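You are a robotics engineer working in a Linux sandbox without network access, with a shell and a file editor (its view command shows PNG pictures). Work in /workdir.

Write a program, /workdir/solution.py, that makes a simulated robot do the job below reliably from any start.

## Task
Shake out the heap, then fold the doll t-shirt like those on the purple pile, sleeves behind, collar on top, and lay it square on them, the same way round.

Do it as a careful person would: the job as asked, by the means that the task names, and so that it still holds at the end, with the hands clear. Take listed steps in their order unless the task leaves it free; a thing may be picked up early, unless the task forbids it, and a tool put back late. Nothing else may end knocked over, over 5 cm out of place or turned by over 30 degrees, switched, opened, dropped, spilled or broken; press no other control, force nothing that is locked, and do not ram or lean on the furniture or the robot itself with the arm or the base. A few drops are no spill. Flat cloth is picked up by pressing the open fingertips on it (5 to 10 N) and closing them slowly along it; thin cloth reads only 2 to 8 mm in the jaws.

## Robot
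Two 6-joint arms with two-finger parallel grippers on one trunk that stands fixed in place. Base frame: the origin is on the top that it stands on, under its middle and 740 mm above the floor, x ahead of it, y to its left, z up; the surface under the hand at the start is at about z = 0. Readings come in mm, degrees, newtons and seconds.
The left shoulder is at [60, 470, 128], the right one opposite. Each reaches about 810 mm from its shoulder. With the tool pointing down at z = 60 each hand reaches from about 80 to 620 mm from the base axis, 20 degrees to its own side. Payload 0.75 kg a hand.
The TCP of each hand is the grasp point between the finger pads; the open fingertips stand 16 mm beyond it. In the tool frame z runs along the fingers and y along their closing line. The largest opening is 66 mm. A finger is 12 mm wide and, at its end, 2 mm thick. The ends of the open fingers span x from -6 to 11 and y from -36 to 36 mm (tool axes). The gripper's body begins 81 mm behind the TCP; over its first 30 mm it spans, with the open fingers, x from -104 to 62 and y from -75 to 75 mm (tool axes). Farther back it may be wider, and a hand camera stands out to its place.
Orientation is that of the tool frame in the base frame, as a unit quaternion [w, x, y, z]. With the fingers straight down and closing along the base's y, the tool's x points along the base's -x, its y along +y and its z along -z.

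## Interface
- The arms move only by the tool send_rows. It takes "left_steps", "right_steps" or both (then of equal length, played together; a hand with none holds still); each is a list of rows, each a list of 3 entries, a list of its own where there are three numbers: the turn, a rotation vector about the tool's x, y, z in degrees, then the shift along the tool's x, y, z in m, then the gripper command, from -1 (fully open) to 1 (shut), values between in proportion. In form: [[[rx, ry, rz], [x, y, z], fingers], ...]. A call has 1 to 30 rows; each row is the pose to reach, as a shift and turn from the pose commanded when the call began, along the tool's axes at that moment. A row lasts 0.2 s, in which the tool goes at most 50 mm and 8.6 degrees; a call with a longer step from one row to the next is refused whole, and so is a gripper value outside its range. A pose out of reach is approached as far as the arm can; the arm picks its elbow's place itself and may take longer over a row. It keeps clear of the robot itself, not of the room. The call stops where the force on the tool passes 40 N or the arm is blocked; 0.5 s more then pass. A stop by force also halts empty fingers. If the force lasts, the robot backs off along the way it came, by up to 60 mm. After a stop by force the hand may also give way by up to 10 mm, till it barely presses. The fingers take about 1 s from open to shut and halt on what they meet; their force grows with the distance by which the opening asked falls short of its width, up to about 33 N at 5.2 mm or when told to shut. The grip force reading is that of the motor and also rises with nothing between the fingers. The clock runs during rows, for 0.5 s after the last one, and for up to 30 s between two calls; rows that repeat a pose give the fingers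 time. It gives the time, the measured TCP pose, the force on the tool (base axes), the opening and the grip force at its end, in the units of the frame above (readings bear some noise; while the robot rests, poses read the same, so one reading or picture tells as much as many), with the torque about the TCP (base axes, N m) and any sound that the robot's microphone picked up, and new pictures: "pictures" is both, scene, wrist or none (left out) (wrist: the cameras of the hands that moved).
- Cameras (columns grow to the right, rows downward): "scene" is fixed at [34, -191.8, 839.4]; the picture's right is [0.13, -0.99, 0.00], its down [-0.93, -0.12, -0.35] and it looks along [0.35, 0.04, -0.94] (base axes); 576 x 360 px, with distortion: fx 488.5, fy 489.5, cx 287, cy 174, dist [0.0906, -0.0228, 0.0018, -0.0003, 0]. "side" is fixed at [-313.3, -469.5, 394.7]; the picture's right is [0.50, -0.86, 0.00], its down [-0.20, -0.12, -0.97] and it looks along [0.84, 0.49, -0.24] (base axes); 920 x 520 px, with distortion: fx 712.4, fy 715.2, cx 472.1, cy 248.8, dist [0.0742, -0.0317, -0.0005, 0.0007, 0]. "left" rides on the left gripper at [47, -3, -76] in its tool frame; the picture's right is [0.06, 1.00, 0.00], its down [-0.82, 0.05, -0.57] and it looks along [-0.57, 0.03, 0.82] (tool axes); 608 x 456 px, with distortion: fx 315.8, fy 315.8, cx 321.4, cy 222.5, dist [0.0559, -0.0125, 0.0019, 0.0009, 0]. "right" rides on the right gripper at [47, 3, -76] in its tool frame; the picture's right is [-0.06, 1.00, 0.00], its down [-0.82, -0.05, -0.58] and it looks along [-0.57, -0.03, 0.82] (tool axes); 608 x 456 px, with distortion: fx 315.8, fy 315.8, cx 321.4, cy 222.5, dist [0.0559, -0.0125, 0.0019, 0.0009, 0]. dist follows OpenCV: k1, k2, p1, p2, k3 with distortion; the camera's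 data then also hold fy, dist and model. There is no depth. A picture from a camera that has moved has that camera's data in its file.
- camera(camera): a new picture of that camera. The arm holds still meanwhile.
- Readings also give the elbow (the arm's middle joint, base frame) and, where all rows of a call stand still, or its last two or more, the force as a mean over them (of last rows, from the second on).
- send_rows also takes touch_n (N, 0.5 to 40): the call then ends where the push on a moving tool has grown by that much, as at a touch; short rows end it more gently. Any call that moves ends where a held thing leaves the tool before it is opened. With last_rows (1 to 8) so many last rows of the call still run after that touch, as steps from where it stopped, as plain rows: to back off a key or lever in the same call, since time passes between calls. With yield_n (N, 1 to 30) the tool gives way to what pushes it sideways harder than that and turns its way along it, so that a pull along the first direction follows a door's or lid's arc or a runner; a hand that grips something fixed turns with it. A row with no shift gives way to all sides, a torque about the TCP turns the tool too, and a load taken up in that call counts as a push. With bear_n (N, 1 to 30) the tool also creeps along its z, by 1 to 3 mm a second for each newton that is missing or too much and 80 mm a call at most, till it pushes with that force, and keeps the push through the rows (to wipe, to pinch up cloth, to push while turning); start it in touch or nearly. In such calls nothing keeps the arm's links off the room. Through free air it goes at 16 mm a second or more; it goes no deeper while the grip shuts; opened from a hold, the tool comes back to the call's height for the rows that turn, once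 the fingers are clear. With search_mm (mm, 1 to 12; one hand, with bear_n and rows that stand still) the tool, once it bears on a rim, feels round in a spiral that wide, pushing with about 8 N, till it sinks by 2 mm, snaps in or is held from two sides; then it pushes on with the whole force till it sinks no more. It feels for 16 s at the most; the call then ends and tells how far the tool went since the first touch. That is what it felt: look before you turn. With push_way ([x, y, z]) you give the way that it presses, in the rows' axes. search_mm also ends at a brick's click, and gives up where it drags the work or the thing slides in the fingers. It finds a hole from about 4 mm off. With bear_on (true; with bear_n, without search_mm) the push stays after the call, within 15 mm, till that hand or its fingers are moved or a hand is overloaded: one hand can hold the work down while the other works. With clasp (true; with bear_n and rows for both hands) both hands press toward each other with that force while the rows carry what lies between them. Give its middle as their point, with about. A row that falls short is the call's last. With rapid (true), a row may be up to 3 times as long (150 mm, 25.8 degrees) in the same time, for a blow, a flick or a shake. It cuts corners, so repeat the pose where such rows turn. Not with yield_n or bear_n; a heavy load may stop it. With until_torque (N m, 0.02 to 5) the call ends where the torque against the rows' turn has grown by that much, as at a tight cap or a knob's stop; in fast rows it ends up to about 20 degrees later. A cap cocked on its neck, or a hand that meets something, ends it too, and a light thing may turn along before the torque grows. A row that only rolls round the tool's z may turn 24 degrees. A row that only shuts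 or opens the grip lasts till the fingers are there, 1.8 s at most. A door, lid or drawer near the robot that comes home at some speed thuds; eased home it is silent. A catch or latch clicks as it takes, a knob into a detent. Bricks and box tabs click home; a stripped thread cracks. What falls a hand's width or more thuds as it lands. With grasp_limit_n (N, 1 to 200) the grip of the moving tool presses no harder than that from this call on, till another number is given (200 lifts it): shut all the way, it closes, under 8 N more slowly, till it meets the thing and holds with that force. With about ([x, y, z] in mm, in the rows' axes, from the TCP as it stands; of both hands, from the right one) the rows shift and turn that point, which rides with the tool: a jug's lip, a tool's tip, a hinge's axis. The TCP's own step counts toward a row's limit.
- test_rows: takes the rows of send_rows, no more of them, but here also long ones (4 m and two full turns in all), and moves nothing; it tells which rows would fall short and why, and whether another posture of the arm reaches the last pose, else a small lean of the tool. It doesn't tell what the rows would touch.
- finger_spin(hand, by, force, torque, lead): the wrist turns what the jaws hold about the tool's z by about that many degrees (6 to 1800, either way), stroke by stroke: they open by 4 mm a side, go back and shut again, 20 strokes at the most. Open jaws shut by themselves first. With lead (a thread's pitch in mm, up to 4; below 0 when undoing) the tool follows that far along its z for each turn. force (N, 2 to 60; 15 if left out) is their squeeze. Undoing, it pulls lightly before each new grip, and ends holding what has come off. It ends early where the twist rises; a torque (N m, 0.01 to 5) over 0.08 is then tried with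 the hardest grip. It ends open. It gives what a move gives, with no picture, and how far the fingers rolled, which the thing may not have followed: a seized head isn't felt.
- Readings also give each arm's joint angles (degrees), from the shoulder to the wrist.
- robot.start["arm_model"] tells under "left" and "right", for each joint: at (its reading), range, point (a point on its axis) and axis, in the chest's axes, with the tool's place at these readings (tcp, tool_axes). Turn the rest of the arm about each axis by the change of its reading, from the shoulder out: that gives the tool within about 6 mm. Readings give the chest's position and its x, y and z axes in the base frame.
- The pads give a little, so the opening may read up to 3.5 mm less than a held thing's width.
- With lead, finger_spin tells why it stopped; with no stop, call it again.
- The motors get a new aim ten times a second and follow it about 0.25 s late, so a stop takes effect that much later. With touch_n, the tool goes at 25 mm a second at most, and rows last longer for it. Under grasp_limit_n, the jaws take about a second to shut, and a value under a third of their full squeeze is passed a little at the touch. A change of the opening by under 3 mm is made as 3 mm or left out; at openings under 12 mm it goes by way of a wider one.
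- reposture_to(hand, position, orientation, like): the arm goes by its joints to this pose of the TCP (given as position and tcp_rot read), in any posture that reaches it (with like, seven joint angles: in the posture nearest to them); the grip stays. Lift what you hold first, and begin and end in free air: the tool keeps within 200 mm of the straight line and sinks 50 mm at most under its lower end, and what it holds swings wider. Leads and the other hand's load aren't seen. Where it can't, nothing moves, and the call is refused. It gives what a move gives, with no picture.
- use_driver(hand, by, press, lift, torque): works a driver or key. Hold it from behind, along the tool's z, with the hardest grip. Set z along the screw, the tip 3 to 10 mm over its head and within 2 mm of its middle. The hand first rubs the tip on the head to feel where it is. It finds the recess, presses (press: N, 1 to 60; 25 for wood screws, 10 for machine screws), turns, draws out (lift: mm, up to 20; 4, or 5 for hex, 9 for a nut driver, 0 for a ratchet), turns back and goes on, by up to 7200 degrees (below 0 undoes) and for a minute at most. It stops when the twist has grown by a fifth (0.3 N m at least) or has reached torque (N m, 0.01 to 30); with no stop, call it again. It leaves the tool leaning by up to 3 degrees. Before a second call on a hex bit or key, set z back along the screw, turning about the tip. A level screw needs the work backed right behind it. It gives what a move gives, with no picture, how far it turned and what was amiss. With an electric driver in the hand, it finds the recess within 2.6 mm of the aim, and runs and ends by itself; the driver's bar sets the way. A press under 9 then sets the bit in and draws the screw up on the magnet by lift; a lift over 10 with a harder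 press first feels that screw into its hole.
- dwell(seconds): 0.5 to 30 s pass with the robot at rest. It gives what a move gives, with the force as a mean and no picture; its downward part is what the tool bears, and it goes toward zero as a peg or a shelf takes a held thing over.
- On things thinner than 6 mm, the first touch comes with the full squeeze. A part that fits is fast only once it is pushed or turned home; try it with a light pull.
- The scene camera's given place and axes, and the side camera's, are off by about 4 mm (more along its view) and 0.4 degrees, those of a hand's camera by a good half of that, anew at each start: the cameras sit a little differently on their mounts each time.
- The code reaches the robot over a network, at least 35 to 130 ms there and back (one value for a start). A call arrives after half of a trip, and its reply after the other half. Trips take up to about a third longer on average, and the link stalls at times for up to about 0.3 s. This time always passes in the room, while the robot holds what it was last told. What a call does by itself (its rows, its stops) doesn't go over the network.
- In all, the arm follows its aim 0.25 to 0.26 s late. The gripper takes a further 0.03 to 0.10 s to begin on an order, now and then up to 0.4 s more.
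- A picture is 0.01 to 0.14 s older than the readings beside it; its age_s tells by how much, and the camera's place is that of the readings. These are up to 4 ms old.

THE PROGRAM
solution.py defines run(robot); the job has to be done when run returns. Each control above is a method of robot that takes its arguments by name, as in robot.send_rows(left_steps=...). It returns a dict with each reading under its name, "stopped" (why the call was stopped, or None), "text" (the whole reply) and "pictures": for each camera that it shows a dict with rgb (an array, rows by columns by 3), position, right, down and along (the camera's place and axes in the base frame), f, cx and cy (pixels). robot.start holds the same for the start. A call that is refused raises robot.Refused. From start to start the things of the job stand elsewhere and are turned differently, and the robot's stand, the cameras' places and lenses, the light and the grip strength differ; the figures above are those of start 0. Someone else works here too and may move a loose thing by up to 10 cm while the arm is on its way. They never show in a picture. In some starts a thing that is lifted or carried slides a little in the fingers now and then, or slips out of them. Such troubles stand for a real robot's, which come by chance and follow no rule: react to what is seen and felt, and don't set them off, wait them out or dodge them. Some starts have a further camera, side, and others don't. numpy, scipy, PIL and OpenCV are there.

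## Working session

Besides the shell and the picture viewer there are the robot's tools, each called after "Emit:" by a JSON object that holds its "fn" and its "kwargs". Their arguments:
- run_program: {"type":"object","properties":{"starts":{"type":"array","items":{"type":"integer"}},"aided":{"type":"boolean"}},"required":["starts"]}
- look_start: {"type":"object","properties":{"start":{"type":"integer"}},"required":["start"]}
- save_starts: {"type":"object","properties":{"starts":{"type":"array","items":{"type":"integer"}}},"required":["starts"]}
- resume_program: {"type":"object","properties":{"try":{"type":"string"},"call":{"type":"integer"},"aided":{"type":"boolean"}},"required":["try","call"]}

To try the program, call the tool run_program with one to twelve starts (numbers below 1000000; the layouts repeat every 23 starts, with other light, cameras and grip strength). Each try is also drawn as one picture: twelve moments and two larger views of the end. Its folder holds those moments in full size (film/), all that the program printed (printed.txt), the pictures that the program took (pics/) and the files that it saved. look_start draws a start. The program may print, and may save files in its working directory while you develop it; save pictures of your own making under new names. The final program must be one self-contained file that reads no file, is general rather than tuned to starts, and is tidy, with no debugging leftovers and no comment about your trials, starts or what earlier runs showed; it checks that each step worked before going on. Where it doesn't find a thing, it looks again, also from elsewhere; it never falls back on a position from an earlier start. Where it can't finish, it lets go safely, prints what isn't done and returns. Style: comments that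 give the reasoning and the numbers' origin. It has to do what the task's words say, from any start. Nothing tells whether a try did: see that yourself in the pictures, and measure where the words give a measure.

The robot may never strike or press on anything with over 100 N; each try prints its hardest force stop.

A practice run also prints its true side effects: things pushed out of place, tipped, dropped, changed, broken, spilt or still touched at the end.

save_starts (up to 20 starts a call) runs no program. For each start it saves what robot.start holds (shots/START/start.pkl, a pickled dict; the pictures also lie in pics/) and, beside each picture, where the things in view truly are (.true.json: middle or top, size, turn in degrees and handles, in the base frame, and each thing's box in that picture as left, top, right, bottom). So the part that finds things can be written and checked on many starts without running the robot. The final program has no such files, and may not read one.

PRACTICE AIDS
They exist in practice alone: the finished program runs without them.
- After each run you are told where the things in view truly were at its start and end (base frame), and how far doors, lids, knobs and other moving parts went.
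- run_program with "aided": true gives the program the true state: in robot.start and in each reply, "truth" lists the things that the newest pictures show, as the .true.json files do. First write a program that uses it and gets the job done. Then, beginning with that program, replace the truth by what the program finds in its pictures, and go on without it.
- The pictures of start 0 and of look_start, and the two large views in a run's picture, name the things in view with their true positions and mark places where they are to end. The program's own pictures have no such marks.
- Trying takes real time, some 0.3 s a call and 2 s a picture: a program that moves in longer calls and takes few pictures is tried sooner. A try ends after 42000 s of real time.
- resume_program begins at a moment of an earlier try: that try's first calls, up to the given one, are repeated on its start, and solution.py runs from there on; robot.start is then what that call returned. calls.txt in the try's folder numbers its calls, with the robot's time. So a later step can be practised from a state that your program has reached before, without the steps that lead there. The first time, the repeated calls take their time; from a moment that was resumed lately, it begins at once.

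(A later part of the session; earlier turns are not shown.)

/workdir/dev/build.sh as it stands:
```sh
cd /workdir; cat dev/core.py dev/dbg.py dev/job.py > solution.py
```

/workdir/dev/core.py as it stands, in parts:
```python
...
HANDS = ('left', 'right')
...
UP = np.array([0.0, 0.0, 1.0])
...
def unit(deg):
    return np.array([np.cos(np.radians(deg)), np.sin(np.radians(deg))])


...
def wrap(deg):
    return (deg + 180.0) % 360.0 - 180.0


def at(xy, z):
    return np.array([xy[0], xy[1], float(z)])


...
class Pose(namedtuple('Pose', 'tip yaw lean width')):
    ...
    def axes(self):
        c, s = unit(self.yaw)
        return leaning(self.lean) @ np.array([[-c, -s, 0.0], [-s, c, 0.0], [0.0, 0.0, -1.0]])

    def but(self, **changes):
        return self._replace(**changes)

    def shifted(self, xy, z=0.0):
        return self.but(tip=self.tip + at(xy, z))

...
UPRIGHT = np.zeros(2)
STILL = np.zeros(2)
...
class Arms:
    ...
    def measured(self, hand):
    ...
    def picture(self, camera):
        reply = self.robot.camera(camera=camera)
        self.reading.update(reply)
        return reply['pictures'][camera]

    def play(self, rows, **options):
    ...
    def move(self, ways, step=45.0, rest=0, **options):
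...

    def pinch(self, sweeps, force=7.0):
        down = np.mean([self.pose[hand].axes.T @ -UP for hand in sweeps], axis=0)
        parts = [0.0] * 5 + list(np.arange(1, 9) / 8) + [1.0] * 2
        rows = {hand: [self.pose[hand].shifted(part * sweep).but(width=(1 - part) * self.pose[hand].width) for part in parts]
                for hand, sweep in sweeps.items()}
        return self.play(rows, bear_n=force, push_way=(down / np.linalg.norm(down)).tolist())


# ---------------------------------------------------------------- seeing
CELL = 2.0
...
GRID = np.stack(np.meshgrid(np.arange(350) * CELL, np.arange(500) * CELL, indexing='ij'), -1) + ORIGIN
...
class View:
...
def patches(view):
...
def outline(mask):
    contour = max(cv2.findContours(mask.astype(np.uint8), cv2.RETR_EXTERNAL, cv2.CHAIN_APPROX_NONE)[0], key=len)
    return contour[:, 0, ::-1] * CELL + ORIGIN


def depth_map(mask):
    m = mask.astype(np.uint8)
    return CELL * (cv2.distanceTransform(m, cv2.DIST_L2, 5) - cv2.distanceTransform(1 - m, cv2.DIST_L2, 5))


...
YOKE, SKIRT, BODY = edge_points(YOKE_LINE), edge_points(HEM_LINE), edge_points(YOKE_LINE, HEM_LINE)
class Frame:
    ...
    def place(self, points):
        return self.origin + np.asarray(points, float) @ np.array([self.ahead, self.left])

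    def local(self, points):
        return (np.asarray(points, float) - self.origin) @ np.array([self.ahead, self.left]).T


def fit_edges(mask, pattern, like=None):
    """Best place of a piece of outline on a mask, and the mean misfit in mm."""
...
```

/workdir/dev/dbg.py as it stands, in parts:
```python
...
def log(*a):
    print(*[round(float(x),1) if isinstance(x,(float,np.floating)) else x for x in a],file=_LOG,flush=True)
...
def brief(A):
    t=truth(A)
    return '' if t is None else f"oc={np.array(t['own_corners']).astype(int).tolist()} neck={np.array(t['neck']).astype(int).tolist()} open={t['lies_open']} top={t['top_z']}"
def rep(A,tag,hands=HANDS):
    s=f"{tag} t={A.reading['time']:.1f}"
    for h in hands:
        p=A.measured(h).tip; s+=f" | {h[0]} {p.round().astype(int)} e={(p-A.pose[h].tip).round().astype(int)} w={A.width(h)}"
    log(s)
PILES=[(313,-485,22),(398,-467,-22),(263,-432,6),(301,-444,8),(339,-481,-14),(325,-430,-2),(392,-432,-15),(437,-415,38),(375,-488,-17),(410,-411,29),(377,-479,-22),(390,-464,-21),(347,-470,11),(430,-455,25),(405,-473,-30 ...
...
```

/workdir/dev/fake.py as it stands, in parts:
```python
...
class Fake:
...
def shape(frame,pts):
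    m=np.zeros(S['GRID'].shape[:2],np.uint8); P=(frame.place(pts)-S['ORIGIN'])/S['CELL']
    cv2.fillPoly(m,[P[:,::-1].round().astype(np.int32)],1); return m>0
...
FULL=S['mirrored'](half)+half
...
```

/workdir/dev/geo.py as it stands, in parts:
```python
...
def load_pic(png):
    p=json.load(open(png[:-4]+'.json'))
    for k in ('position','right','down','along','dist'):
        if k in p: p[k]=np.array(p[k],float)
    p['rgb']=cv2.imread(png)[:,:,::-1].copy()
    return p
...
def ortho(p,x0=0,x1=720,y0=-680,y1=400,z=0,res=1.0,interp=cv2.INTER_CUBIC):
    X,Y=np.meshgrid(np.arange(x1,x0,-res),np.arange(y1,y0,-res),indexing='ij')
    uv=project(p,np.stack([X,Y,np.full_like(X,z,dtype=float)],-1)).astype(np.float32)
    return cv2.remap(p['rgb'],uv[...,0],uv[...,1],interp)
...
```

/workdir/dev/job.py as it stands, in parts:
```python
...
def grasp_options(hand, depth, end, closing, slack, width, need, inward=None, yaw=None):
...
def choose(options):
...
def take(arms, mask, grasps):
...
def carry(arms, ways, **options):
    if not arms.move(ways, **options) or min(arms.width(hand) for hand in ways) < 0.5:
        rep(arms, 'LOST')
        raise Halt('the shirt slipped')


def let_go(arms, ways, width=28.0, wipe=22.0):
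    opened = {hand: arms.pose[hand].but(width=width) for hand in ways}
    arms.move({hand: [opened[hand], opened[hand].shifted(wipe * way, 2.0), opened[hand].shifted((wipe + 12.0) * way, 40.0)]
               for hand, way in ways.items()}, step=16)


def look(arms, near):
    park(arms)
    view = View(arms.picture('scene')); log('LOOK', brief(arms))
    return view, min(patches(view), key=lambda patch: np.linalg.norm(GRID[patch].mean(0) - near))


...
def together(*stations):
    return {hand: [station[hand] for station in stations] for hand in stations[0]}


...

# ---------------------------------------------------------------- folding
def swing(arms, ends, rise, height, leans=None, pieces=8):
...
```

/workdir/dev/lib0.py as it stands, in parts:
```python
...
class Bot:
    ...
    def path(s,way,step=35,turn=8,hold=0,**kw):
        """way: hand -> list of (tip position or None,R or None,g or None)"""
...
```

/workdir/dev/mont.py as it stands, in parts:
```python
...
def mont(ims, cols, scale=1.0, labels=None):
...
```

```bash
cd /workdir && cat runs/014_start10/log.txt | cut -c1-260 && cat runs/014_start10/calls.txt | cut -c1-110 | tail -60 && ls runs/014_start10/pics | grep png | tr '\n' ' ' && cat dev/mont.py dev/show.py
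```

```text
layout 10 120.0 1
LOOK oc=[[254, -195, 2], [306, -188, 21], [407, -218, 3], [302, -28, 1]] neck=[407, -167, 8] open=0.27 top=62.0
 grasp left [294. -50.] -30.0 [13.  -7.5] 28.4
 grasp right [ 410. -198.] -0.0 [ 0. -0.] 30.0
 offset left [2. 2.] 93.7
 offset right [2. 8.] 93.1
pinch t=17.1 | l [293 -57   5] e=[ -1 -12   7] w=3.8 | r [ 413 -185    3] e=[3 7 7] w=4.0
shaken t=27.4 | l [323 125 368] e=[  3  -5 -12] w=3.8 | r [ 322 -213  372] e=[ 2  7 -8] w=4.0
oc=[[323, 81, 122], [326, -165, 117], [341, -217, 370], [323, 126, 368]] neck=[370, -47, 275] open=0.24 top=385.0
LOOK oc=[[233, 89, 3], [223, -170, 7], [359, -238, 18], [349, 136, 6]] neck=[439, -53, 2] open=0.63 top=25.0
yoke [449.  -57.7] 2.0 1.1
 grasp left [398.  54.] -78.0 [ 1.  -4.9] 14.2
 grasp right [ 400. -170.] -98.0 [-0.7 -5. ] 19.4
 offset left [-0. -2.] 97.1
 offset right [-4.  6.] 90.1
pinch t=46.5 | l [393  44   5] e=[ -3 -10   7] w=3.2 | r [ 397 -161    5] e=[3 5 7] w=2.8
shaken t=53.7 | l [321  66 370] e=[  1  -3 -10] w=3.0 | r [ 319 -154  374] e=[-1  5 -6] w=2.6
oc=[[334, 71, 87], [327, -160, 96], [323, -183, 292], [317, 122, 294]] neck=[356, -38, 378] open=0.18 top=395.0
laid t=60.4 | l [ 206 -185   10] e=[12  5 -4] w=3.2 | r [ 420 -184   16] e=[-2  6  2] w=2.4
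LOOK oc=[[180, 82, 13], [427, 82, 3], [468, -158, 1], [145, -130, 17]] neck=[308, -251, 2] open=0.91 top=32.0
body [ 309.6 -258. ] -90.0 2.1
sleeve [-108.   184.4] corner [-334.   126.4]
 grasp left [424.  66.] -90.0 [  0. -15.] 14.3
 grasp right [ 472. -150.] 90.0 [-0. 20.] 24.5
 offset left [-4. -0.] 95.7
 offset right [ 2. 20.] 94.3
pinch t=74.7 | l [405  63   3] e=[ 7 -6  7] w=4.0 | r [ 459 -131   10] e=[10  1  7] w=4.2
 from right [-107.2  147.7]
 from left [-320.6   99.6]
   NEAR 17.6 [357.6  62.6  15.7] [ 343.9 -130.8   22.7]
swung t=76.9 | r [ 346 -129   22] e=[ 2  2 -1] w=4.2 | l [358  61   7] e=[ 0 -1 -9] w=3.6
   NEAR 17.6 [327.6  62.6  43. ] [ 313.9 -130.8   50.1]
   NEAR 17.0 [323.6  62.6  80. ] [ 309.9 -130.8   80. ]
LOOK oc=[[177, 82, 12], [361, 89, 2], [338, -142, 21], [146, -133, 17]] neck=[318, -243, 2] open=0.72 top=34.0
sleeve [-128.  -169.6] corner [-340.  -125.6]
 grasp left [194.  70.] -90.0 [  0. -20.] 13.1
 grasp right [ 162. -130.] 80.0 [ 3.5 19.7] 24.6
 offset left [-4. -2.] 97.0
 offset right [-6.  4.] 89.4
pinch t=90.6 | l [207  66   4] e=[-2 -5  7] w=4.4 | r [ 174 -129    5] e=[-3  4  7] w=3.6
 from right [-125.  -129.4]
 from left [-326.1  -99. ]
swung t=92.9 | r [ 249 -130   19] e=[-4 -1  1] w=3.6 | l [252  67  17] e=[-2  1 -1] w=4.0
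LOOK oc=[[186, 82, 11], [361, 89, 2], [337, -142, 21], [257, -150, 21]] neck=[318, -243, 2] open=0.65 top=38.0
 grasp left [334.  62.] 0.0 [-15.  -0.] 19.3
 grasp right [234.  66.] 0.0 [35.  0.] 21.8
 offset left [-0.  4.] 95.2
 offset right [ 2. -8.] 93.5
pinch t=107.4 | l [329  46   1] e=[-3  0  7] w=6.4 | r [245  42  -2] e=[10  9  7] w=4.6
 from left [-300.    19.5]
 from right [-307.7  -66.3]
swung t=111.4 | l [ 323 -183   25] e=[-6 -1 -1] w=5.2 | r [ 257 -200   20] e=[11  2 -2] w=4.0
LOOK oc=[[205, -207, 36], [342, -176, 40], [334, -147, 16], [256, -151, 10]] neck=[315, -241, 2] open=0.35 top=47.0
packet [-192.  -115.6] [-6.  94.4] -192.0
 grasp right [299. -74.] 180.0 [-5.  0.] 11.6
 offset right [-6.  4.] 87.6
pinch t=127.7 | r [307 -87   5] e=[15  6  7] w=5.4
laid t=140.0 | r [ 328 -455   55] e=[12 -1 -3] w=4.6
END oc=[[497, -439, 40], [450, -542, 28], [405, -504, 53], [496, -570, 44]] neck=[481, -528, 33] open=0.27 top=105.0
15 40.3 s send_rows
16 40.4 s camera
17 40.5 s camera
18 41.3 s send_rows
19 46.5 s send_rows
20 49.3 s send_rows
21 50.3 s send_rows
22 53.7 s send_rows
23 57.3 s send_rows
24 57.3 s camera
25 60.4 s send_rows
26 62.5 s send_rows
27 66.1 s send_rows
28 66.2 s camera
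29 70.1 s send_rows
30 70.2 s camera
31 70.3 s camera
32 71.1 s send_rows
33 74.7 s send_rows
34 76.9 s send_rows
35 77.0 s camera
36 79.2 s send_rows
37 82.7 s send_rows
38 82.7 s camera
39 86.0 s send_rows
40 86.1 s camera
41 86.2 s camera
42 87.0 s send_rows
43 90.6 s send_rows
44 92.9 s send_rows
45 92.9 s camera
46 95.1 s send_rows
47 98.3 s send_rows
48 98.4 s camera
49 102.8 s send_rows
50 102.9 s camera
51 103.0 s camera
52 103.8 s send_rows
53 107.4 s send_rows
54 111.4 s send_rows
55 111.5 s camera
56 113.7 s send_rows
57 117.3 s send_rows
58 117.4 s camera
59 123.2 s send_rows
60 123.3 s camera
61 124.1 s send_rows
62 127.7 s send_rows
63 131.1 s send_rows
64 131.1 s camera
65 135.3 s send_rows
66 135.4 s camera
67 137.8 s send_rows
68 137.8 s camera
69 140.0 s send_rows
70 140.1 s camera
71 142.1 s send_rows
72 144.7 s send_rows
73 144.7 s camera
74 144.9 s camera
000_left.png 000_right.png 000_scene.png 000_side.png 002_scene.png 004_left.png 005_right.png 018_scene.png 020_left.png 021_right.png 030_side.png 036_scene.png 038_left.png 039_right.png 044_side.png 048_scene.png 050_left.png 051_right.png 056_side.png 060_scene.png 062_left.png 063_right.png 069_side.png 073_scene.png 075_right.png 081_side.png 083_side.png 085_side.png 088_side.png 091_scene.png 092_side.png import cv2, numpy as np, sys
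def mont(ims, cols, scale=1.0, labels=None):
    ims=[cv2.resize(i,None,fx=scale,fy=scale,interpolation=cv2.INTER_AREA if scale<1 else cv2.INTER_CUBIC) for i in ims]
    h=max(i.shape[0] for i in ims); w=max(i.shape[1] for i in ims)
    rows=(len(ims)+cols-1)//cols
    out=np.zeros((rows*h,cols*w,3),np.uint8)
    for k,i in enumerate(ims):
        r,c=divmod(k,cols); out[r*h:r*h+i.shape[0],c*w:c*w+i.shape[1]]=i
        if labels: cv2.putText(out,str(labels[k]),(c*w+4,r*h+16),0,0.55,(0,255,255),2)
    return out
if __name__=='__main__':
    out,cols,scale=sys.argv[1],int(sys.argv[2]),float(sys.argv[3])
    fs=sys.argv[4:]
    cv2.imwrite(out,mont([cv2.imread(f) for f in fs],cols,scale,[f.split('/')[-1][:-4] if '000_' not in f else f.split('/')[-3] for f in fs]))
"""show.py run-prefix starts(comma or all) first count [res cols box]: rectified scene pictures of each try"""
import sys,glob,re,os
sys.path.insert(0,'/workdir/dev')
from geo import *; from mont import mont
pre=sys.argv[1]; st=sys.argv[2]; first=int(sys.argv[3]); n=int(sys.argv[4]); res=float(sys.argv[5]) if len(sys.argv)>5 else 2.0
cols=int(sys.argv[6]) if len(sys.argv)>6 else n
box=eval(sys.argv[7]) if len(sys.argv)>7 else (70,550,-300,180)
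ims=[];lab=[]
for d in sorted(glob.glob(f'/workdir/runs/{pre}*'),key=lambda d:(d.split('/')[-1][:3],int(d.split('start')[-1]))):
    if st!='all' and d.split('start')[-1] not in st.split(','): continue
    fs=sorted(glob.glob(d+'/pics/*_scene.png'))[1:][first:][:n]
    for k in range(n):
        if k<len(fs):
            im=ortho(load_pic(fs[k]),*box,3,res)[:,:,::-1]; im=(255*(im/255.)**.7).astype(np.uint8)
            ims.append(im); lab.append(d.split('start')[-1]+':'+fs[k].split('/')[-1][:3])
        elif fs: ims.append(np.zeros((4,4,3),np.uint8)); lab.append('')
cv2.imwrite('/workdir/view/a.png',mont(ims,cols,1,lab))
```

```bash
cd /workdir && python3 - <<'E'
import cv2,sys
sys.path.insert(0,'dev')
from mont import mont
fs=['069','081','083','085','088','092']
ims=[cv2.imread(f'runs/014_start10/pics/{f}_side.png')[0:400,250:920] for f in fs]
cv2.imwrite('view/a.png',mont(ims,3,0.8,fs))
E
```

```text
(no output)
```

View /workdir/view/a.png

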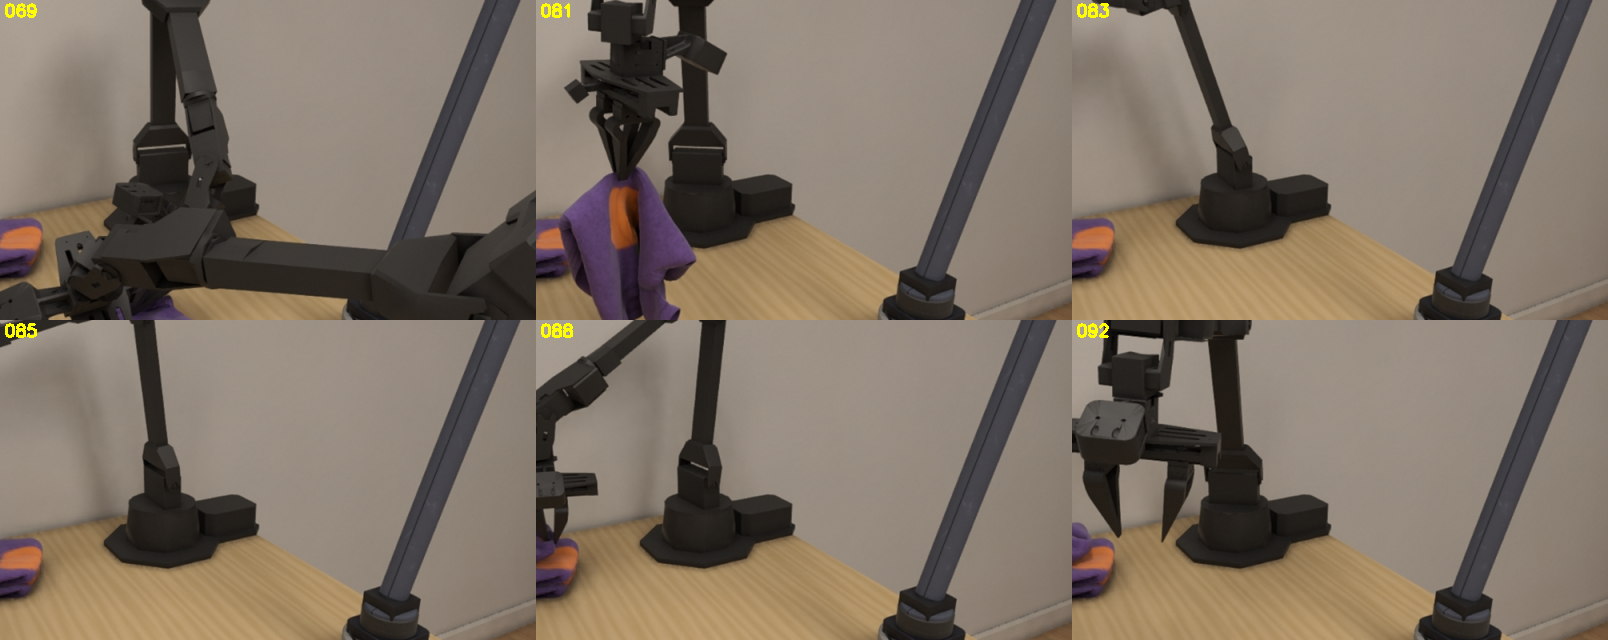

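```bash
cd /workdir && python3 - <<'E'
import cv2,sys
sys.path.insert(0,'dev')
from mont import mont
fs=['030','044','069','081','083','085','088','092']
ims=[cv2.imread(f'runs/014_start10/pics/{f}_side.png')[0:520,0:520] for f in fs]
ims=[(255*(i/255.)**.75).astype('uint8') for i in ims]
cv2.imwrite('view/a.png',mont(ims,4,0.75,fs))
E
cat runs/014_start10/pics/092_side.json | head -c 600; echo; cat shots/0/pics/000_scene.true.json | head -c 2500
```

```text
{"position": [505.0, 401.9, 431.2], "right": [-0.8759, 0.4824, 0.0], "down": [0.1754, 0.3184, -0.9316], "along": [-0.4494, -0.816, -0.3635], "f": 712.4, "cx": 472.1, "cy": 248.8, "fy": 715.2, "dist": [0.0742, -0.0317, -0.0005, 0.0007, 0], "model": "radial", "age_s": 0.101}
{"time_s": 0.0, "things": [{"name": "purple doll t-shirt", "centre": [400.0, -124.0, 21.0], "corners": [[324.0, -51.0, 10.0], [357.0, -231.0, 14.0], [522.0, -165.0, 4.0], [403.0, -42.0, 27.0]], "top_z": 62.0, "own_corners": [[365.0, -219.0, 2.0], [409.0, -189.0, 21.0], [513.0, -172.0, 3.0], [336.0, -48.0, 1.0]], "lies_open": 0.26, "neck": [491.0, -126.0, 8.0], "box": [227, 89, 331, 193]}, {"name": "scrap tray", "centre": [235.0, 200.0, 11.0], "size": [85.0, 70.0, 22.0], "yaw": -86.0, "tilt": 0, "foot_top_z": [0.0, 22.0], "box": [44, 188, 106, 233]}, {"name": "blue eye", "centre": [314.0, 317.0, 64.0], "size": [24.0, 24.0, 35.0], "yaw": -90.0, "tilt": 0, "foot_top_z": [47.0, 82.0], "box": [-4, 140, 7, 148]}, {"name": "folded doll t-shirt", "centre": [313.0, -485.0, 30.0], "size": [163.0, 178.0, 20.0], "yaw": -68.0, "tilt": 0, "foot_top_z": [20.0, 40.0], "box": [422, 167, 540, 268]}, {"name": "folded doll t-shirt", "centre": [319.0, -473.0, 10.0], "size": [163.0, 178.0, 20.0], "yaw": -70.0, "tilt": 0, "foot_top_z": [-2.0, 22.0], "box": [416, 166, 472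, 267]}]}
```

View /workdir/view/a.png

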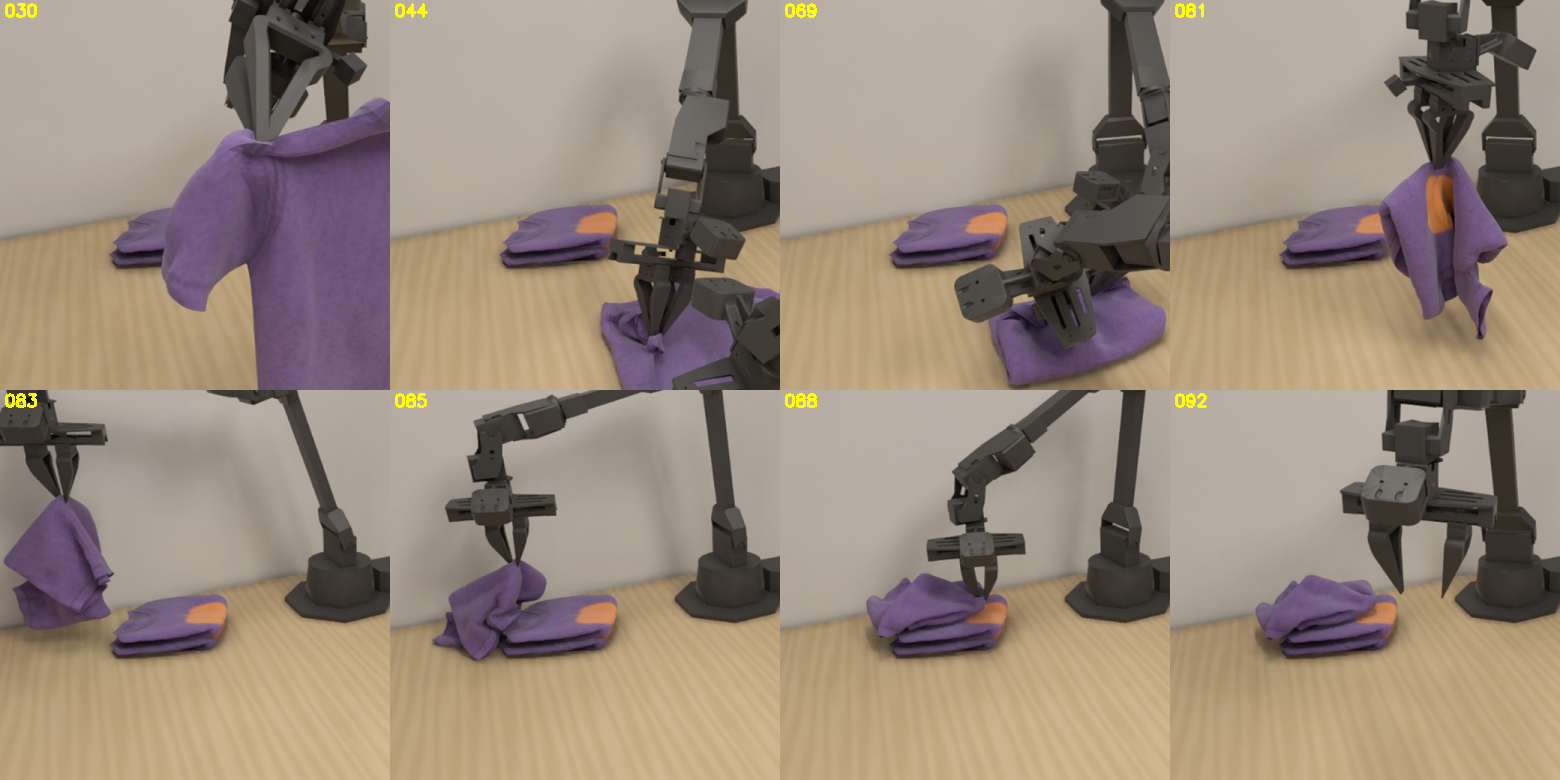

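```bash
cd /workdir && python3 - <<'E'
import sys,glob
sys.path.insert(0,'dev')
from geo import *; from mont import mont
ims=[];lab=[]
for d in ['011_start19','012_start19','013_start19','014_start10']:
    fs=sorted(glob.glob(f'runs/{d}/pics/*_scene.png'))
    print(d,[f[-13:-10] for f in fs])
    fs=fs[:4] if d<'014' else fs[3:7]
    for k in range(4):
        if k<len(fs):
            im=ortho(load_pic(fs[k]),90,530,-290,170,3,1.3)[:,:,::-1]; ims.append((255*(im/255.)**.7).astype(np.uint8)); lab.append(d[:3]+':'+fs[k][-13:-10])
        else: ims.append(np.zeros((4,4,3),np.uint8)); lab.append('')
cv2.imwrite('view/a.png',mont(ims[4:],4,1,lab[4:]))
E
which gcc cc clang g++ tcc; python3 -c "import numba" 
```

```text
011_start19 ['038', '040', '107']
012_start19 ['039', '042', '050', '055', '058']
013_start19 ['039', '042', '054']
014_start10 ['000', '002', '018', '036', '048', '060', '073', '091']which: no gcc in (/usr/local/sbin:/usr/local/bin:/usr/sbin:/usr/bin:/sbin:/bin)
which: no cc in (/usr/local/sbin:/usr/local/bin:/usr/sbin:/usr/bin:/sbin:/bin)
which: no clang in (/usr/local/sbin:/usr/local/bin:/usr/sbin:/usr/bin:/sbin:/bin)
which: no g++ in (/usr/local/sbin:/usr/local/bin:/usr/sbin:/usr/bin:/sbin:/bin)
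which: no tcc in (/usr/local/sbin:/usr/local/bin:/usr/sbin:/usr/bin:/sbin:/bin)
Traceback (most recent call last):
  File "<string>", line 1, in <module>
    import numba
ModuleNotFoundError: No module named 'numba'
```

View /workdir/view/a.png

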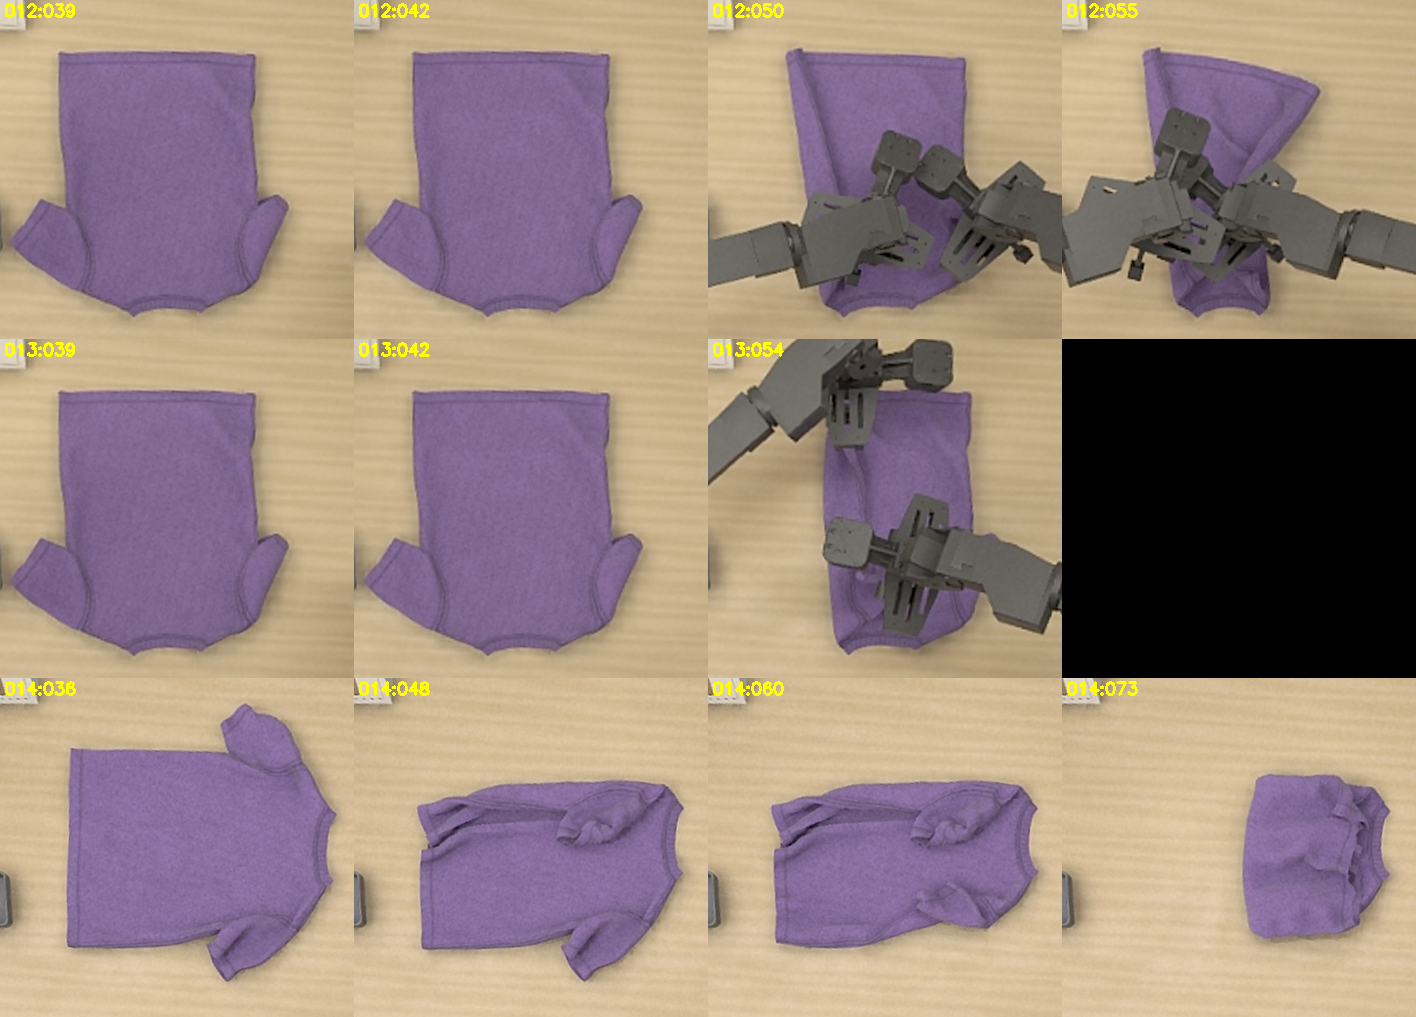

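```bash
cd /workdir && python3 - <<'E'
import sys,glob
sys.path.insert(0,'dev')
from geo import *; from mont import mont
d='runs/014_start10/pics/'
a=ortho(load_pic(d+'048_scene.png'),280,440,-120,110,3,0.4)[:,:,::-1]
ims=[a]+[cv2.imread(d+f) for f in ['062_left.png','056_side.png']]
ims[2]=ims[2][100:520,100:700]
ims=[(255*(im/255.)**.7).astype(np.uint8) for im in ims]
cv2.imwrite('view/a.png',mont(ims,3,0.9))
E
ls runs/014_start10/film
```

```text
00_0s.png
01_17s.png
02_36s.png
03_47s.png
04_60s.png
05_75s.png
06_83s.png
07_98s.png
08_111s.png
09_117s.png
10_140s.png
11_145s.png
```

View /workdir/view/a.png

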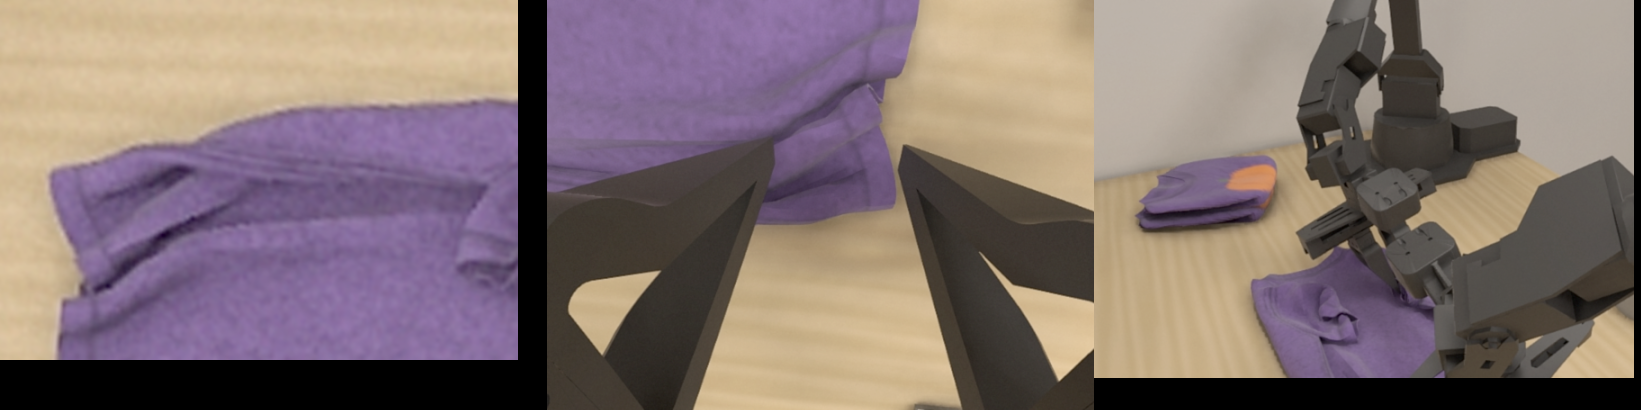

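```bash
cd /workdir
cat dev/fake.py && python3 - <<'E'
import re
s=open('/workdir/dev/core.py').read()
old=s[s.index("    def pinch(self"):s.index("# ---------------------------------------------------------------- seeing")]
new='''    def pinch(self, sweeps, force=7.0):
        down = np.mean([self.pose[hand].axes.T @ -UP for hand in sweeps], axis=0)
        parts = [0.0] * 5 + [0.14, 0.28, 0.42, 0.56, 0.68] + [1.0] * 4
        rows = {hand: [self.pose[hand].shifted(part * sweep).but(width=(1 - part) * self.pose[hand].width) for part in parts]
                for hand, sweep in sweeps.items()}
        return self.play(rows, bear_n=force, push_way=(down / np.linalg.norm(down)).tolist())


'''
open('/workdir/dev/core.py','w').write(s.replace(old,new))
E
cp dev/job.py dev/job_014.py
python3 - <<'E'
s=open('/workdir/dev/job.py').read()
head=s[:s.index("# ---------------------------------------------------------------- folding")]
open('/workdir/dev/job.py','w').write(head)
E
cat > dev/x1.py <<'E'
# ---------------------------------------------------------------- folding
def swing(arms, ends, rise, height, leans=None, pieces=8):
    ways = {}
    for hand, end in ends.items():
        start, pose = arms.measured(hand).tip, arms.pose[hand]
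        radius = np.linalg.norm(end - start[:2]) / 2
        ways[hand] = []
        for angle in np.linspace(0.0, np.pi, pieces + 1)[1:]:
            part = (1 - np.cos(angle)) / 2
            tip = at(start[:2] + part * (end - start[:2]), start[2] + (rise * radius + 5.0) * np.sin(angle) + height * angle / np.pi)
            ways[hand].append(pose.but(tip=tip, lean=pose.lean + part * (STILL if leans is None else leans[hand])))
    carry(arms, ways, step=30); rep(arms, 'swung', ends)


def fold_side(arms, mask, shirt, side):
    edge, depth, inward = shirt.local(outline(mask)), depth_map(mask), -side * shirt.left
    upper = edge[edge[:, 0] > -190]
    sleeve, corner = upper[np.argmax(side * upper[:, 1])], edge[np.argmax(side * edge[:, 1] - edge[:, 0])]
    log('sleeve', sleeve, 'corner', corner)
    offsets = take(arms, mask, choose({
        'right': grasp_options('right', depth, shirt.place(sleeve), shirt.angle + 90, 10.0, 42.0, 34.0, inward, 90.0),
        'left': grasp_options('left', depth, shirt.place(corner + [6, 0]), shirt.angle + 90, 0.0, 40.0, 32.0, inward, -90.0)}))
    ways = {}
    for hand, line in (('right', 66.0), ('left', 54.0)):
        v, u = shirt.local(arms.measured(hand).tip[:2] - offsets[hand]); log(' from', hand, v, u)
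        r = side * u - line
        pose = arms.pose[hand]
        ways[hand] = [pose.but(tip=at(shirt.place([v, side * (line + du)]) + offsets[hand], z), lean=pose.lean - roll * inward)
                      for du, z, roll in ((0.85 * r, 0.5 * r + 8, 5), (0.35 * r, 0.9 * r + 14, 20), (-0.3 * r - 8, 0.9 * r + 22, 40), (-r, 45, 50), (25 - r, 26, 48))]
    carry(arms, ways, step=25); rep(arms, 'swung')
    arms.picture('side')
    ways = {}
    for hand in HANDS:
        pose = arms.pose[hand]
        upper = pose.axes[:, 1] * np.sign(pose.axes[2, 1])
        opened = pose.but(tip=pose.tip + 18 * upper, width=46.0)
        ways[hand] = [opened, opened.shifted(35 * inward, 8), opened.shifted(45 * inward, 45)]
    arms.move(ways, step=12)


def fold_in_half(arms, mask, shirt):
    edge, depth = shirt.local(outline(mask)), depth_map(mask)
    low = edge[edge[:, 0] < edge[:, 0].min() + 40]
    middle = (low[:, 1].min() + low[:, 1].max()) / 2
    spots = {'left': middle + 45.0, 'right': middle - 45.0}
    options = {}
    for hand, across in spots.items():
        band = edge[np.abs(edge[:, 1] - across) < 5]
        options[hand] = grasp_options(hand, depth, shirt.place(band[band[:, 0].argmin()]), shirt.angle, 20.0, 44.0, 36.0, shirt.ahead)
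    offsets = take(arms, mask, choose(options))
    ends = {}
    for hand in spots:
        held = shirt.local(arms.measured(hand).tip[:2] - offsets[hand]); log(' from', hand, held)
        ends[hand] = shirt.place([-2 * 182.0 - held[0], held[1] - middle]) + offsets[hand]
    swing(arms, ends, 0.7, 28.0, {hand: -15.0 * shirt.ahead for hand in ['right']} | {'left': STILL}, pieces=10)
    arms.picture('side')
    let_go(arms, {hand: shirt.ahead for hand in spots}, 36.0, wipe=30.0)


def turn_over(arms, mask, shirt, pile):
    edge, depth = shirt.local(outline(mask)), depth_map(mask)
    low = edge[edge[:, 0] < edge[:, 0].min() + 50]
    log('packet', edge.min(0), edge.max(0), 'crease', low[:, 1].min(), low[:, 1].max())
    options = {}
    for hand, across, yaw in (('left', low[:, 1].min() + 20, 0.0), ('right', low[:, 1].max() - 20, 0.0)):
        band = edge[np.abs(edge[:, 1] - across) < 5]
        options[hand] = grasp_options(hand, depth, shirt.place(band[band[:, 0].argmin()]), shirt.angle, 0.0, 50.0, 34.0, shirt.ahead, yaw)
    take(arms, mask, choose(options))
    start = dict(arms.pose)
    middle = (start['left'].tip[:2] + start['right'].tip[:2]) / 2

    def station(centre, z, turn):
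        turning = np.array([unit(turn), unit(turn + 90.0)])
        return {hand: Pose(at(centre + 1.03 * (pose.tip[:2] - middle) @ turning, z), pose.yaw + turn, pose.lean @ turning, 0.0) for hand, pose in start.items()}
    turn = wrap(pile.angle - shirt.angle - 180.0); log('turn', turn)
    goal = Frame((340, -110), pile.angle)
    carry(arms, together(station(middle + 20 * shirt.ahead, 80, 0), station(middle + 70 * shirt.ahead, 190, 0)), step=30, rest=2)
    arms.picture('side')
    carry(arms, together(station(goal.place([90, 0]), 200, turn)), step=30, rest=3)
    arms.picture('side')
    carry(arms, together(*[station(goal.place([v, 0]), z, turn) for v, z in ((75, 150), (0, 80), (-70, 24))]), step=25)
    arms.picture('side')
    let_go(arms, {hand: -goal.ahead for hand in HANDS}, 40.0, 14.0)
    return goal


def stack(arms, mask, packet, pile, lift=95.0):
    edge = packet.local(outline(mask))
    middle = (edge[:, 0].min() + edge[:, 0].max()) / 2
    side = edge[np.abs(edge[:, 0] - middle) < 15][:, 1].min(); log('packet', edge.min(0), edge.max(0), side)
    offsets = take(arms, mask, choose({'right': grasp_options('right', depth_map(mask), packet.place([middle, side]), packet.angle + 90, 0.0, 54.0, 40.0, packet.left)}))
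    pose = arms.pose['right']
    held = packet.local(arms.measured('right').tip[:2] - offsets['right'])[1] - side; log('held', held)
    yaw = pose.yaw + wrap(pile.angle - packet.angle)
    way = [Pose(at(pile.place([0, u]), z), yaw, 25.0 * pile.left, 0.0) for u, z in ((190, 45), (125, lift), (60, lift), (10, 72), (-81 + held, 60))]
    for part in way[:2], way[2:3], way[3:4], way[4:]:
        carry(arms, {'right': part}, step=20); arms.picture('side')
    rep(arms, 'laid', ['right'])
    let_go(arms, {'right': -pile.left}, 40.0, 14.0)
    pose = arms.pose['right']
    arms.move({'right': [pose.shifted([40, 0], 60), Pose(np.array([250.0, -120.0, 200.0]), 50.0, UPRIGHT, 44.0)]})
    arms.picture('scene'); arms.picture('side'); log('END', brief(arms))


def run(robot):
    arms = Arms(robot); pile = Frame(PILES[10][:2], PILES[10][2])
    try:
        view = View(arms.picture('scene')); mask = min(patches(view), key=lambda patch: np.linalg.norm(GRID[patch].mean(0) - (300, -70)))
        shirt, misfit = fit_edges(mask, BODY); log('body', shirt.origin, shirt.angle, misfit)
        for side in (1, -1):
            fold_side(arms, mask, shirt, side)
            view, mask = look(arms, (300, -70))
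        fold_in_half(arms, mask, shirt)
        view, mask = look(arms, (300, -150))
        packet = turn_over(arms, mask, shirt, pile)
        view, mask = look(arms, (340, -110))
        stack(arms, mask, packet, pile)
    except Halt as why:
        print('halt', why); log('HALT', why)
E
echo 'cd /workdir; cat dev/core.py dev/dbg.py dev/job.py dev/$1.py > solution.py; python3 -c "import ast;ast.parse(open(\"solution.py\").read())"' > dev/build.sh; sh dev/build.sh x1
```

```text
"""Kinematic dry run with synthetic pictures: checks code paths, reach and clearances."""
import sys,pickle,os,time,numpy as np,cv2
from scipy.spatial.transform import Rotation as Rot
os.chdir('/tmp'); src=open('/workdir/solution.py').read(); S={}; exec(compile(src,'solution.py','exec'),S)
class Fake:
    class Refused(Exception): pass
    def __init__(s,n):
        s.start=pickle.load(open(f'/workdir/shots/{n}/start.pkl','rb')); s.r={k:v for k,v in s.start.items() if k!='truth'}; s.t=0
    def send_rows(s,**k):
        for h in ('left','right'):
            rows=k.get(h+'_steps')
            if not rows: continue
            assert len(rows)<=30
            w,x,y,z=s.r[h+'_tcp_rot']; R=Rot.from_quat([x,y,z,w]); p=np.array(s.r[h+'_position']); lp,lR=p,R; m=3 if k.get('rapid') else 1
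            for rv,d,g in rows:
                q=p+R.apply(np.array(d)*1000); Q=R*Rot.from_rotvec(np.radians(rv))
                assert np.linalg.norm(q-lp)<=50*m and np.degrees((lR.inv()*Q).magnitude())<=8.6*m,(h,np.linalg.norm(q-lp),np.degrees((lR.inv()*Q).magnitude()))
                lp,lR=q,Q
            if 'bear_n' in k: lp=lp-[0,0,7]
            x,y,z,w=lR.as_quat(); s.r[h+'_position']=lp.tolist(); s.r[h+'_tcp_rot']=[w,x,y,z]; s.r[h+'_grip_width']=max(3,33*(1-g)); n=len(rows)
        s.t+=.2*n+.6
        return dict(s.r,stopped=None,text='',time=s.t)
    def camera(s,camera): return dict(s.r,time=s.t,pictures={camera:s.start['pictures'].get(camera)})
def shape(frame,pts):
    m=np.zeros(S['GRID'].shape[:2],np.uint8); P=(frame.place(pts)-S['ORIGIN'])/S['CELL']
    cv2.fillPoly(m,[P[:,::-1].round().astype(np.int32)],1); return m>0
half=[(-9,18),(0,41),(-33,105),(-75,203),(-146,176),(-135,128),(-338,128)]
FULL=S['mirrored'](half)+half
if __name__=='__main__':
    n=int(sys.argv[1]); R=Fake(n); A=S['Arms'](R); F=S['Frame']; S['hand_offset']=lambda *a:(np.zeros(2),1.)
    t=time.time(); S['park'](A)
    v=S['View'](R.start['pictures']['scene']); m=max(S['patches'](v),key=lambda p:S['GRID'][p].mean(0)[1])
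    S['open_by_ends'](A,m); S['park'](A)
    f=F((440,-45),0); S['lay_face_down'](A,shape(f,FULL),f,float(sys.argv[2])); S['park'](A)
    f=F((300,-240),-90)
    for side in (1,-1): S['fold_side'](A,shape(f,FULL),f,side); S['park'](A)
    S['fold_in_half'](A,shape(f,[(0,80),(-338,72),(-338,-72),(0,-80)]),f,int(sys.argv[3])); S['park'](A)
    P=S['PILES'][n]; S['stack'](A,shape(f,[(0,80),(-178,76),(-178,-76),(0,-80)]),f,F(P[:2],P[2]))
    print('cpu',time.time()-t,'sim',R.t); print(open('log.txt').read())
```

```bash
cd /workdir && python3 - <<'E'
s=open('dev/fake.py').read()
s=s[:s.index("if __name__")]
open('dev/fake.py','w').write(s)
E
cat > dev/f1.py <<'E'
from fake import *
R=Fake(10); A=S['Arms'](R); F=S['Frame']; S['hand_offset']=lambda *a:(np.zeros(2),1.)
S['park'](A); f=F((310,-258),-90); P=S['PILES'][10]; P=F(P[:2],P[2])
for side in (1,-1): S['fold_side'](A,shape(f,FULL),f,side); S['park'](A)
S['fold_in_half'](A,shape(f,[(0,80),(-338,66),(-338,-66),(0,-80)]),f); S['park'](A)
g=S['turn_over'](A,shape(f,[(0,80),(-180,76),(-180,-76),(0,-80)]),f,P); S['park'](A)
S['stack'](A,shape(g,[(89,80),(-89,76),(-89,-76),(89,-80)]),g,P)
print('sim',R.t); print(open('log.txt').read())
E
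cd dev && python3 f1.py | cut -c1-170
```

```text
sim 97.79999999999998
sleeve [-74. 202.] corner [-338.  128.]
 grasp left [426.  70.] -90.0 [  0. -10.] 14.0
 grasp right [ 492. -178.] 100.0 [-1.7  9.8] 24.5
 offset left [0. 0.] 100.0
 offset right [0. 0.] 100.0
pinch t=10.6 | l [404  72   3] e=[0 0 7] w=3 | r [ 469 -183    3] e=[0 0 7] w=3
 from right -74.7 158.8
 from left -330.2 94.0
swung t=14.4 | l [349  72  33] e=[0 0 7] w=3 | r [ 308 -183   33] e=[0 0 7] w=3
sleeve [ -74. -202.] corner [-338. -128.]
 grasp left [194.  70.] -90.0 [  0. -10.] 13.3
 grasp right [ 128. -178.] 80.0 [1.7 9.8] 22.6
 offset left [0. 0.] 100.0
 offset right [0. 0.] 100.0
pinch t=28.2 | l [213  73  10] e=[0 0 7] w=3 | r [ 148 -185   10] e=[0 0 7] w=3
 from right -73.4 -162.0
 from left -330.8 -97.0
swung t=32.0 | l [274  73  33] e=[0 0 7] w=3 | r [ 315 -185   33] e=[0 0 7] w=3
 grasp left [358.  66.] -0.0 [-15.   0.] 17.2
 grasp right [268.  66.] 0.0 [40.  0.] 21.0
 offset left [0. 0.] 100.0
 offset right [0. 0.] 100.0
pinch t=46.0 | l [356  46  10] e=[0 0 7] w=3 | r [267  41  10] e=[0 0 7] w=3
 from left [-304.4   46.2]
 from right [-299.2  -43.1]
swung t=50.4 | l [ 356 -198   45] e=[0 0 7] w=3 | r [ 267 -193   45] e=[0 0 7] w=3
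   STRAIN left 9.6 [ 356.2 -228.4   40. ] -0.0 [ 11.2 -59.5]
packet [-180.  -80.] [ 0. 80.] crease -78.0 78.0
 grasp left [256. -84.] 0.0 [35.  0.] 15.7
 grasp right [372. -84.] -0.0 [-5.  0.] 11.9
 offset left [0. 0.] 100.0
 offset right [0. 0.] 100.0
pinch t=63.4 | l [ 255 -106   10] e=[0 0 7] w=3 | r [ 370 -111   10] e=[0 0 7] w=3
turn -112.0
   ROLL right 172.2 [ 250.4 -137.7   24. ] -112.0 [1.9 4.6]
   ROLL right 176.1 [ 226.3 -128.    64. ] -112.0 [1.9 4.6]
   ROLL right 176.1 [ 226.3 -128.    80. ] -112.0 [1.9 4.6]
packet [-89.7 -81.4] [89.7 79.8] -79.5
 grasp right [ 316.2 -171.7] -22.0 [ 4.6 -1.9] 15.6
 offset right [0. 0.] 100.0
pinch t=85.4 | r [ 324 -149   10] e=[0 0 7] w=3
held 37.5
   ROOM right 21.9 [ 360.7 -519.3   60. ] -22.0 [ 9.4 23.2]
laid t=93.0 | r [ 361 -519   67] e=[0 0 7] w=3
   ROOM right 46.0 [ 351.  -543.4  100. ] -22.0 [ 9.4 23.2]
   ROOM right 46.0 [ 371.  -543.4  130. ] -22.0 [ 9.4 23.2]
END 
```

```bash
cd /workdir && sed -i "s/('right', low\[:, 1\].max() - 20, 0.0)/('right', low[:, 1].max() - 20, 180.0)/; s/yaw, 25.0 \* pile.left, 0.0)/yaw, UPRIGHT, 0.0)/; s/pose.shifted(\[40, 0\], 60), Pose(np.array(\[250.0/pose.shifted([20, 20], 50), Pose(np.array([250.0/" dev/x1.py && sh dev/build.sh x1 && cd dev && python3 f1.py | cut -c1-170 | tail -18
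```

```text
Traceback (most recent call last):
  File "/workdir/dev/f1.py", line 6, in <module>
    g=S['turn_over'](A,shape(f,[(0,80),(-180,76),(-180,-76),(0,-80)]),f,P); S['park'](A)
  File "solution.py", line 587, in turn_over
    take(arms, mask, choose(options))
                     ~~~~~~^^^^^^^^^
  File "solution.py", line 416, in choose
    raise Halt('the hands have no room side by side')
Halt: the hands have no room side by side
```

Emit:
{"fn": "resume_program", "kwargs": {"try": "014_start10", "call": 28, "aided": true}}

```text
start 10: the program ran to its end; ended at 122 s after 31 calls; force stops 0; side effects: none; picture: runs/015_start10/film.png
truly, at the start (base frame, mm): purple doll t-shirt middle [326.0, -125.0, 21.0], its own corners (two of the hem, then the upper outer ends) [[254.0, -195.0, 2.0], [306.0, -188.0, 21.0], [407.0, -218.0, 3.0], [302.0, -28.0, 1.0]], the middle of its top edge [407.0, -167.0, 8.0], 27% lying open; scrap tray middle [235.0, 200.0, 11.0], turned -86.0 degrees; folded doll t-shirt middle [377.0, -479.0, 30.0], turned -112.0 degrees; folded doll t-shirt middle [385.0, -483.0, 10.0], turned -115.0 degrees
truly, at the end (base frame, mm): purple doll t-shirt middle [308.0, -185.0, 15.0], its own corners (two of the hem, then the upper outer ends) [[320.0, -273.0, 13.0], [330.0, -274.0, 24.0], [361.0, -155.0, 9.0], [254.0, -178.0, 24.0]], the middle of its top edge [302.0, -267.0, 2.0], 24% lying open; blue eye middle [314.0, 317.0, 64.0], turned -90.0 degrees; folded doll t-shirt middle [377.0, -479.0, 30.0], turned -112.0 degrees; folded doll t-shirt middle [385.0, -483.0, 10.0], turned -115.0 degrees; scrap tray middle [235.0, 200.0, 11.0], turned -86.0 degrees; leaflet middle [589.0, 335.0,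 133.0], turned -90.0 degrees
halt the shirt lies out of reach
```

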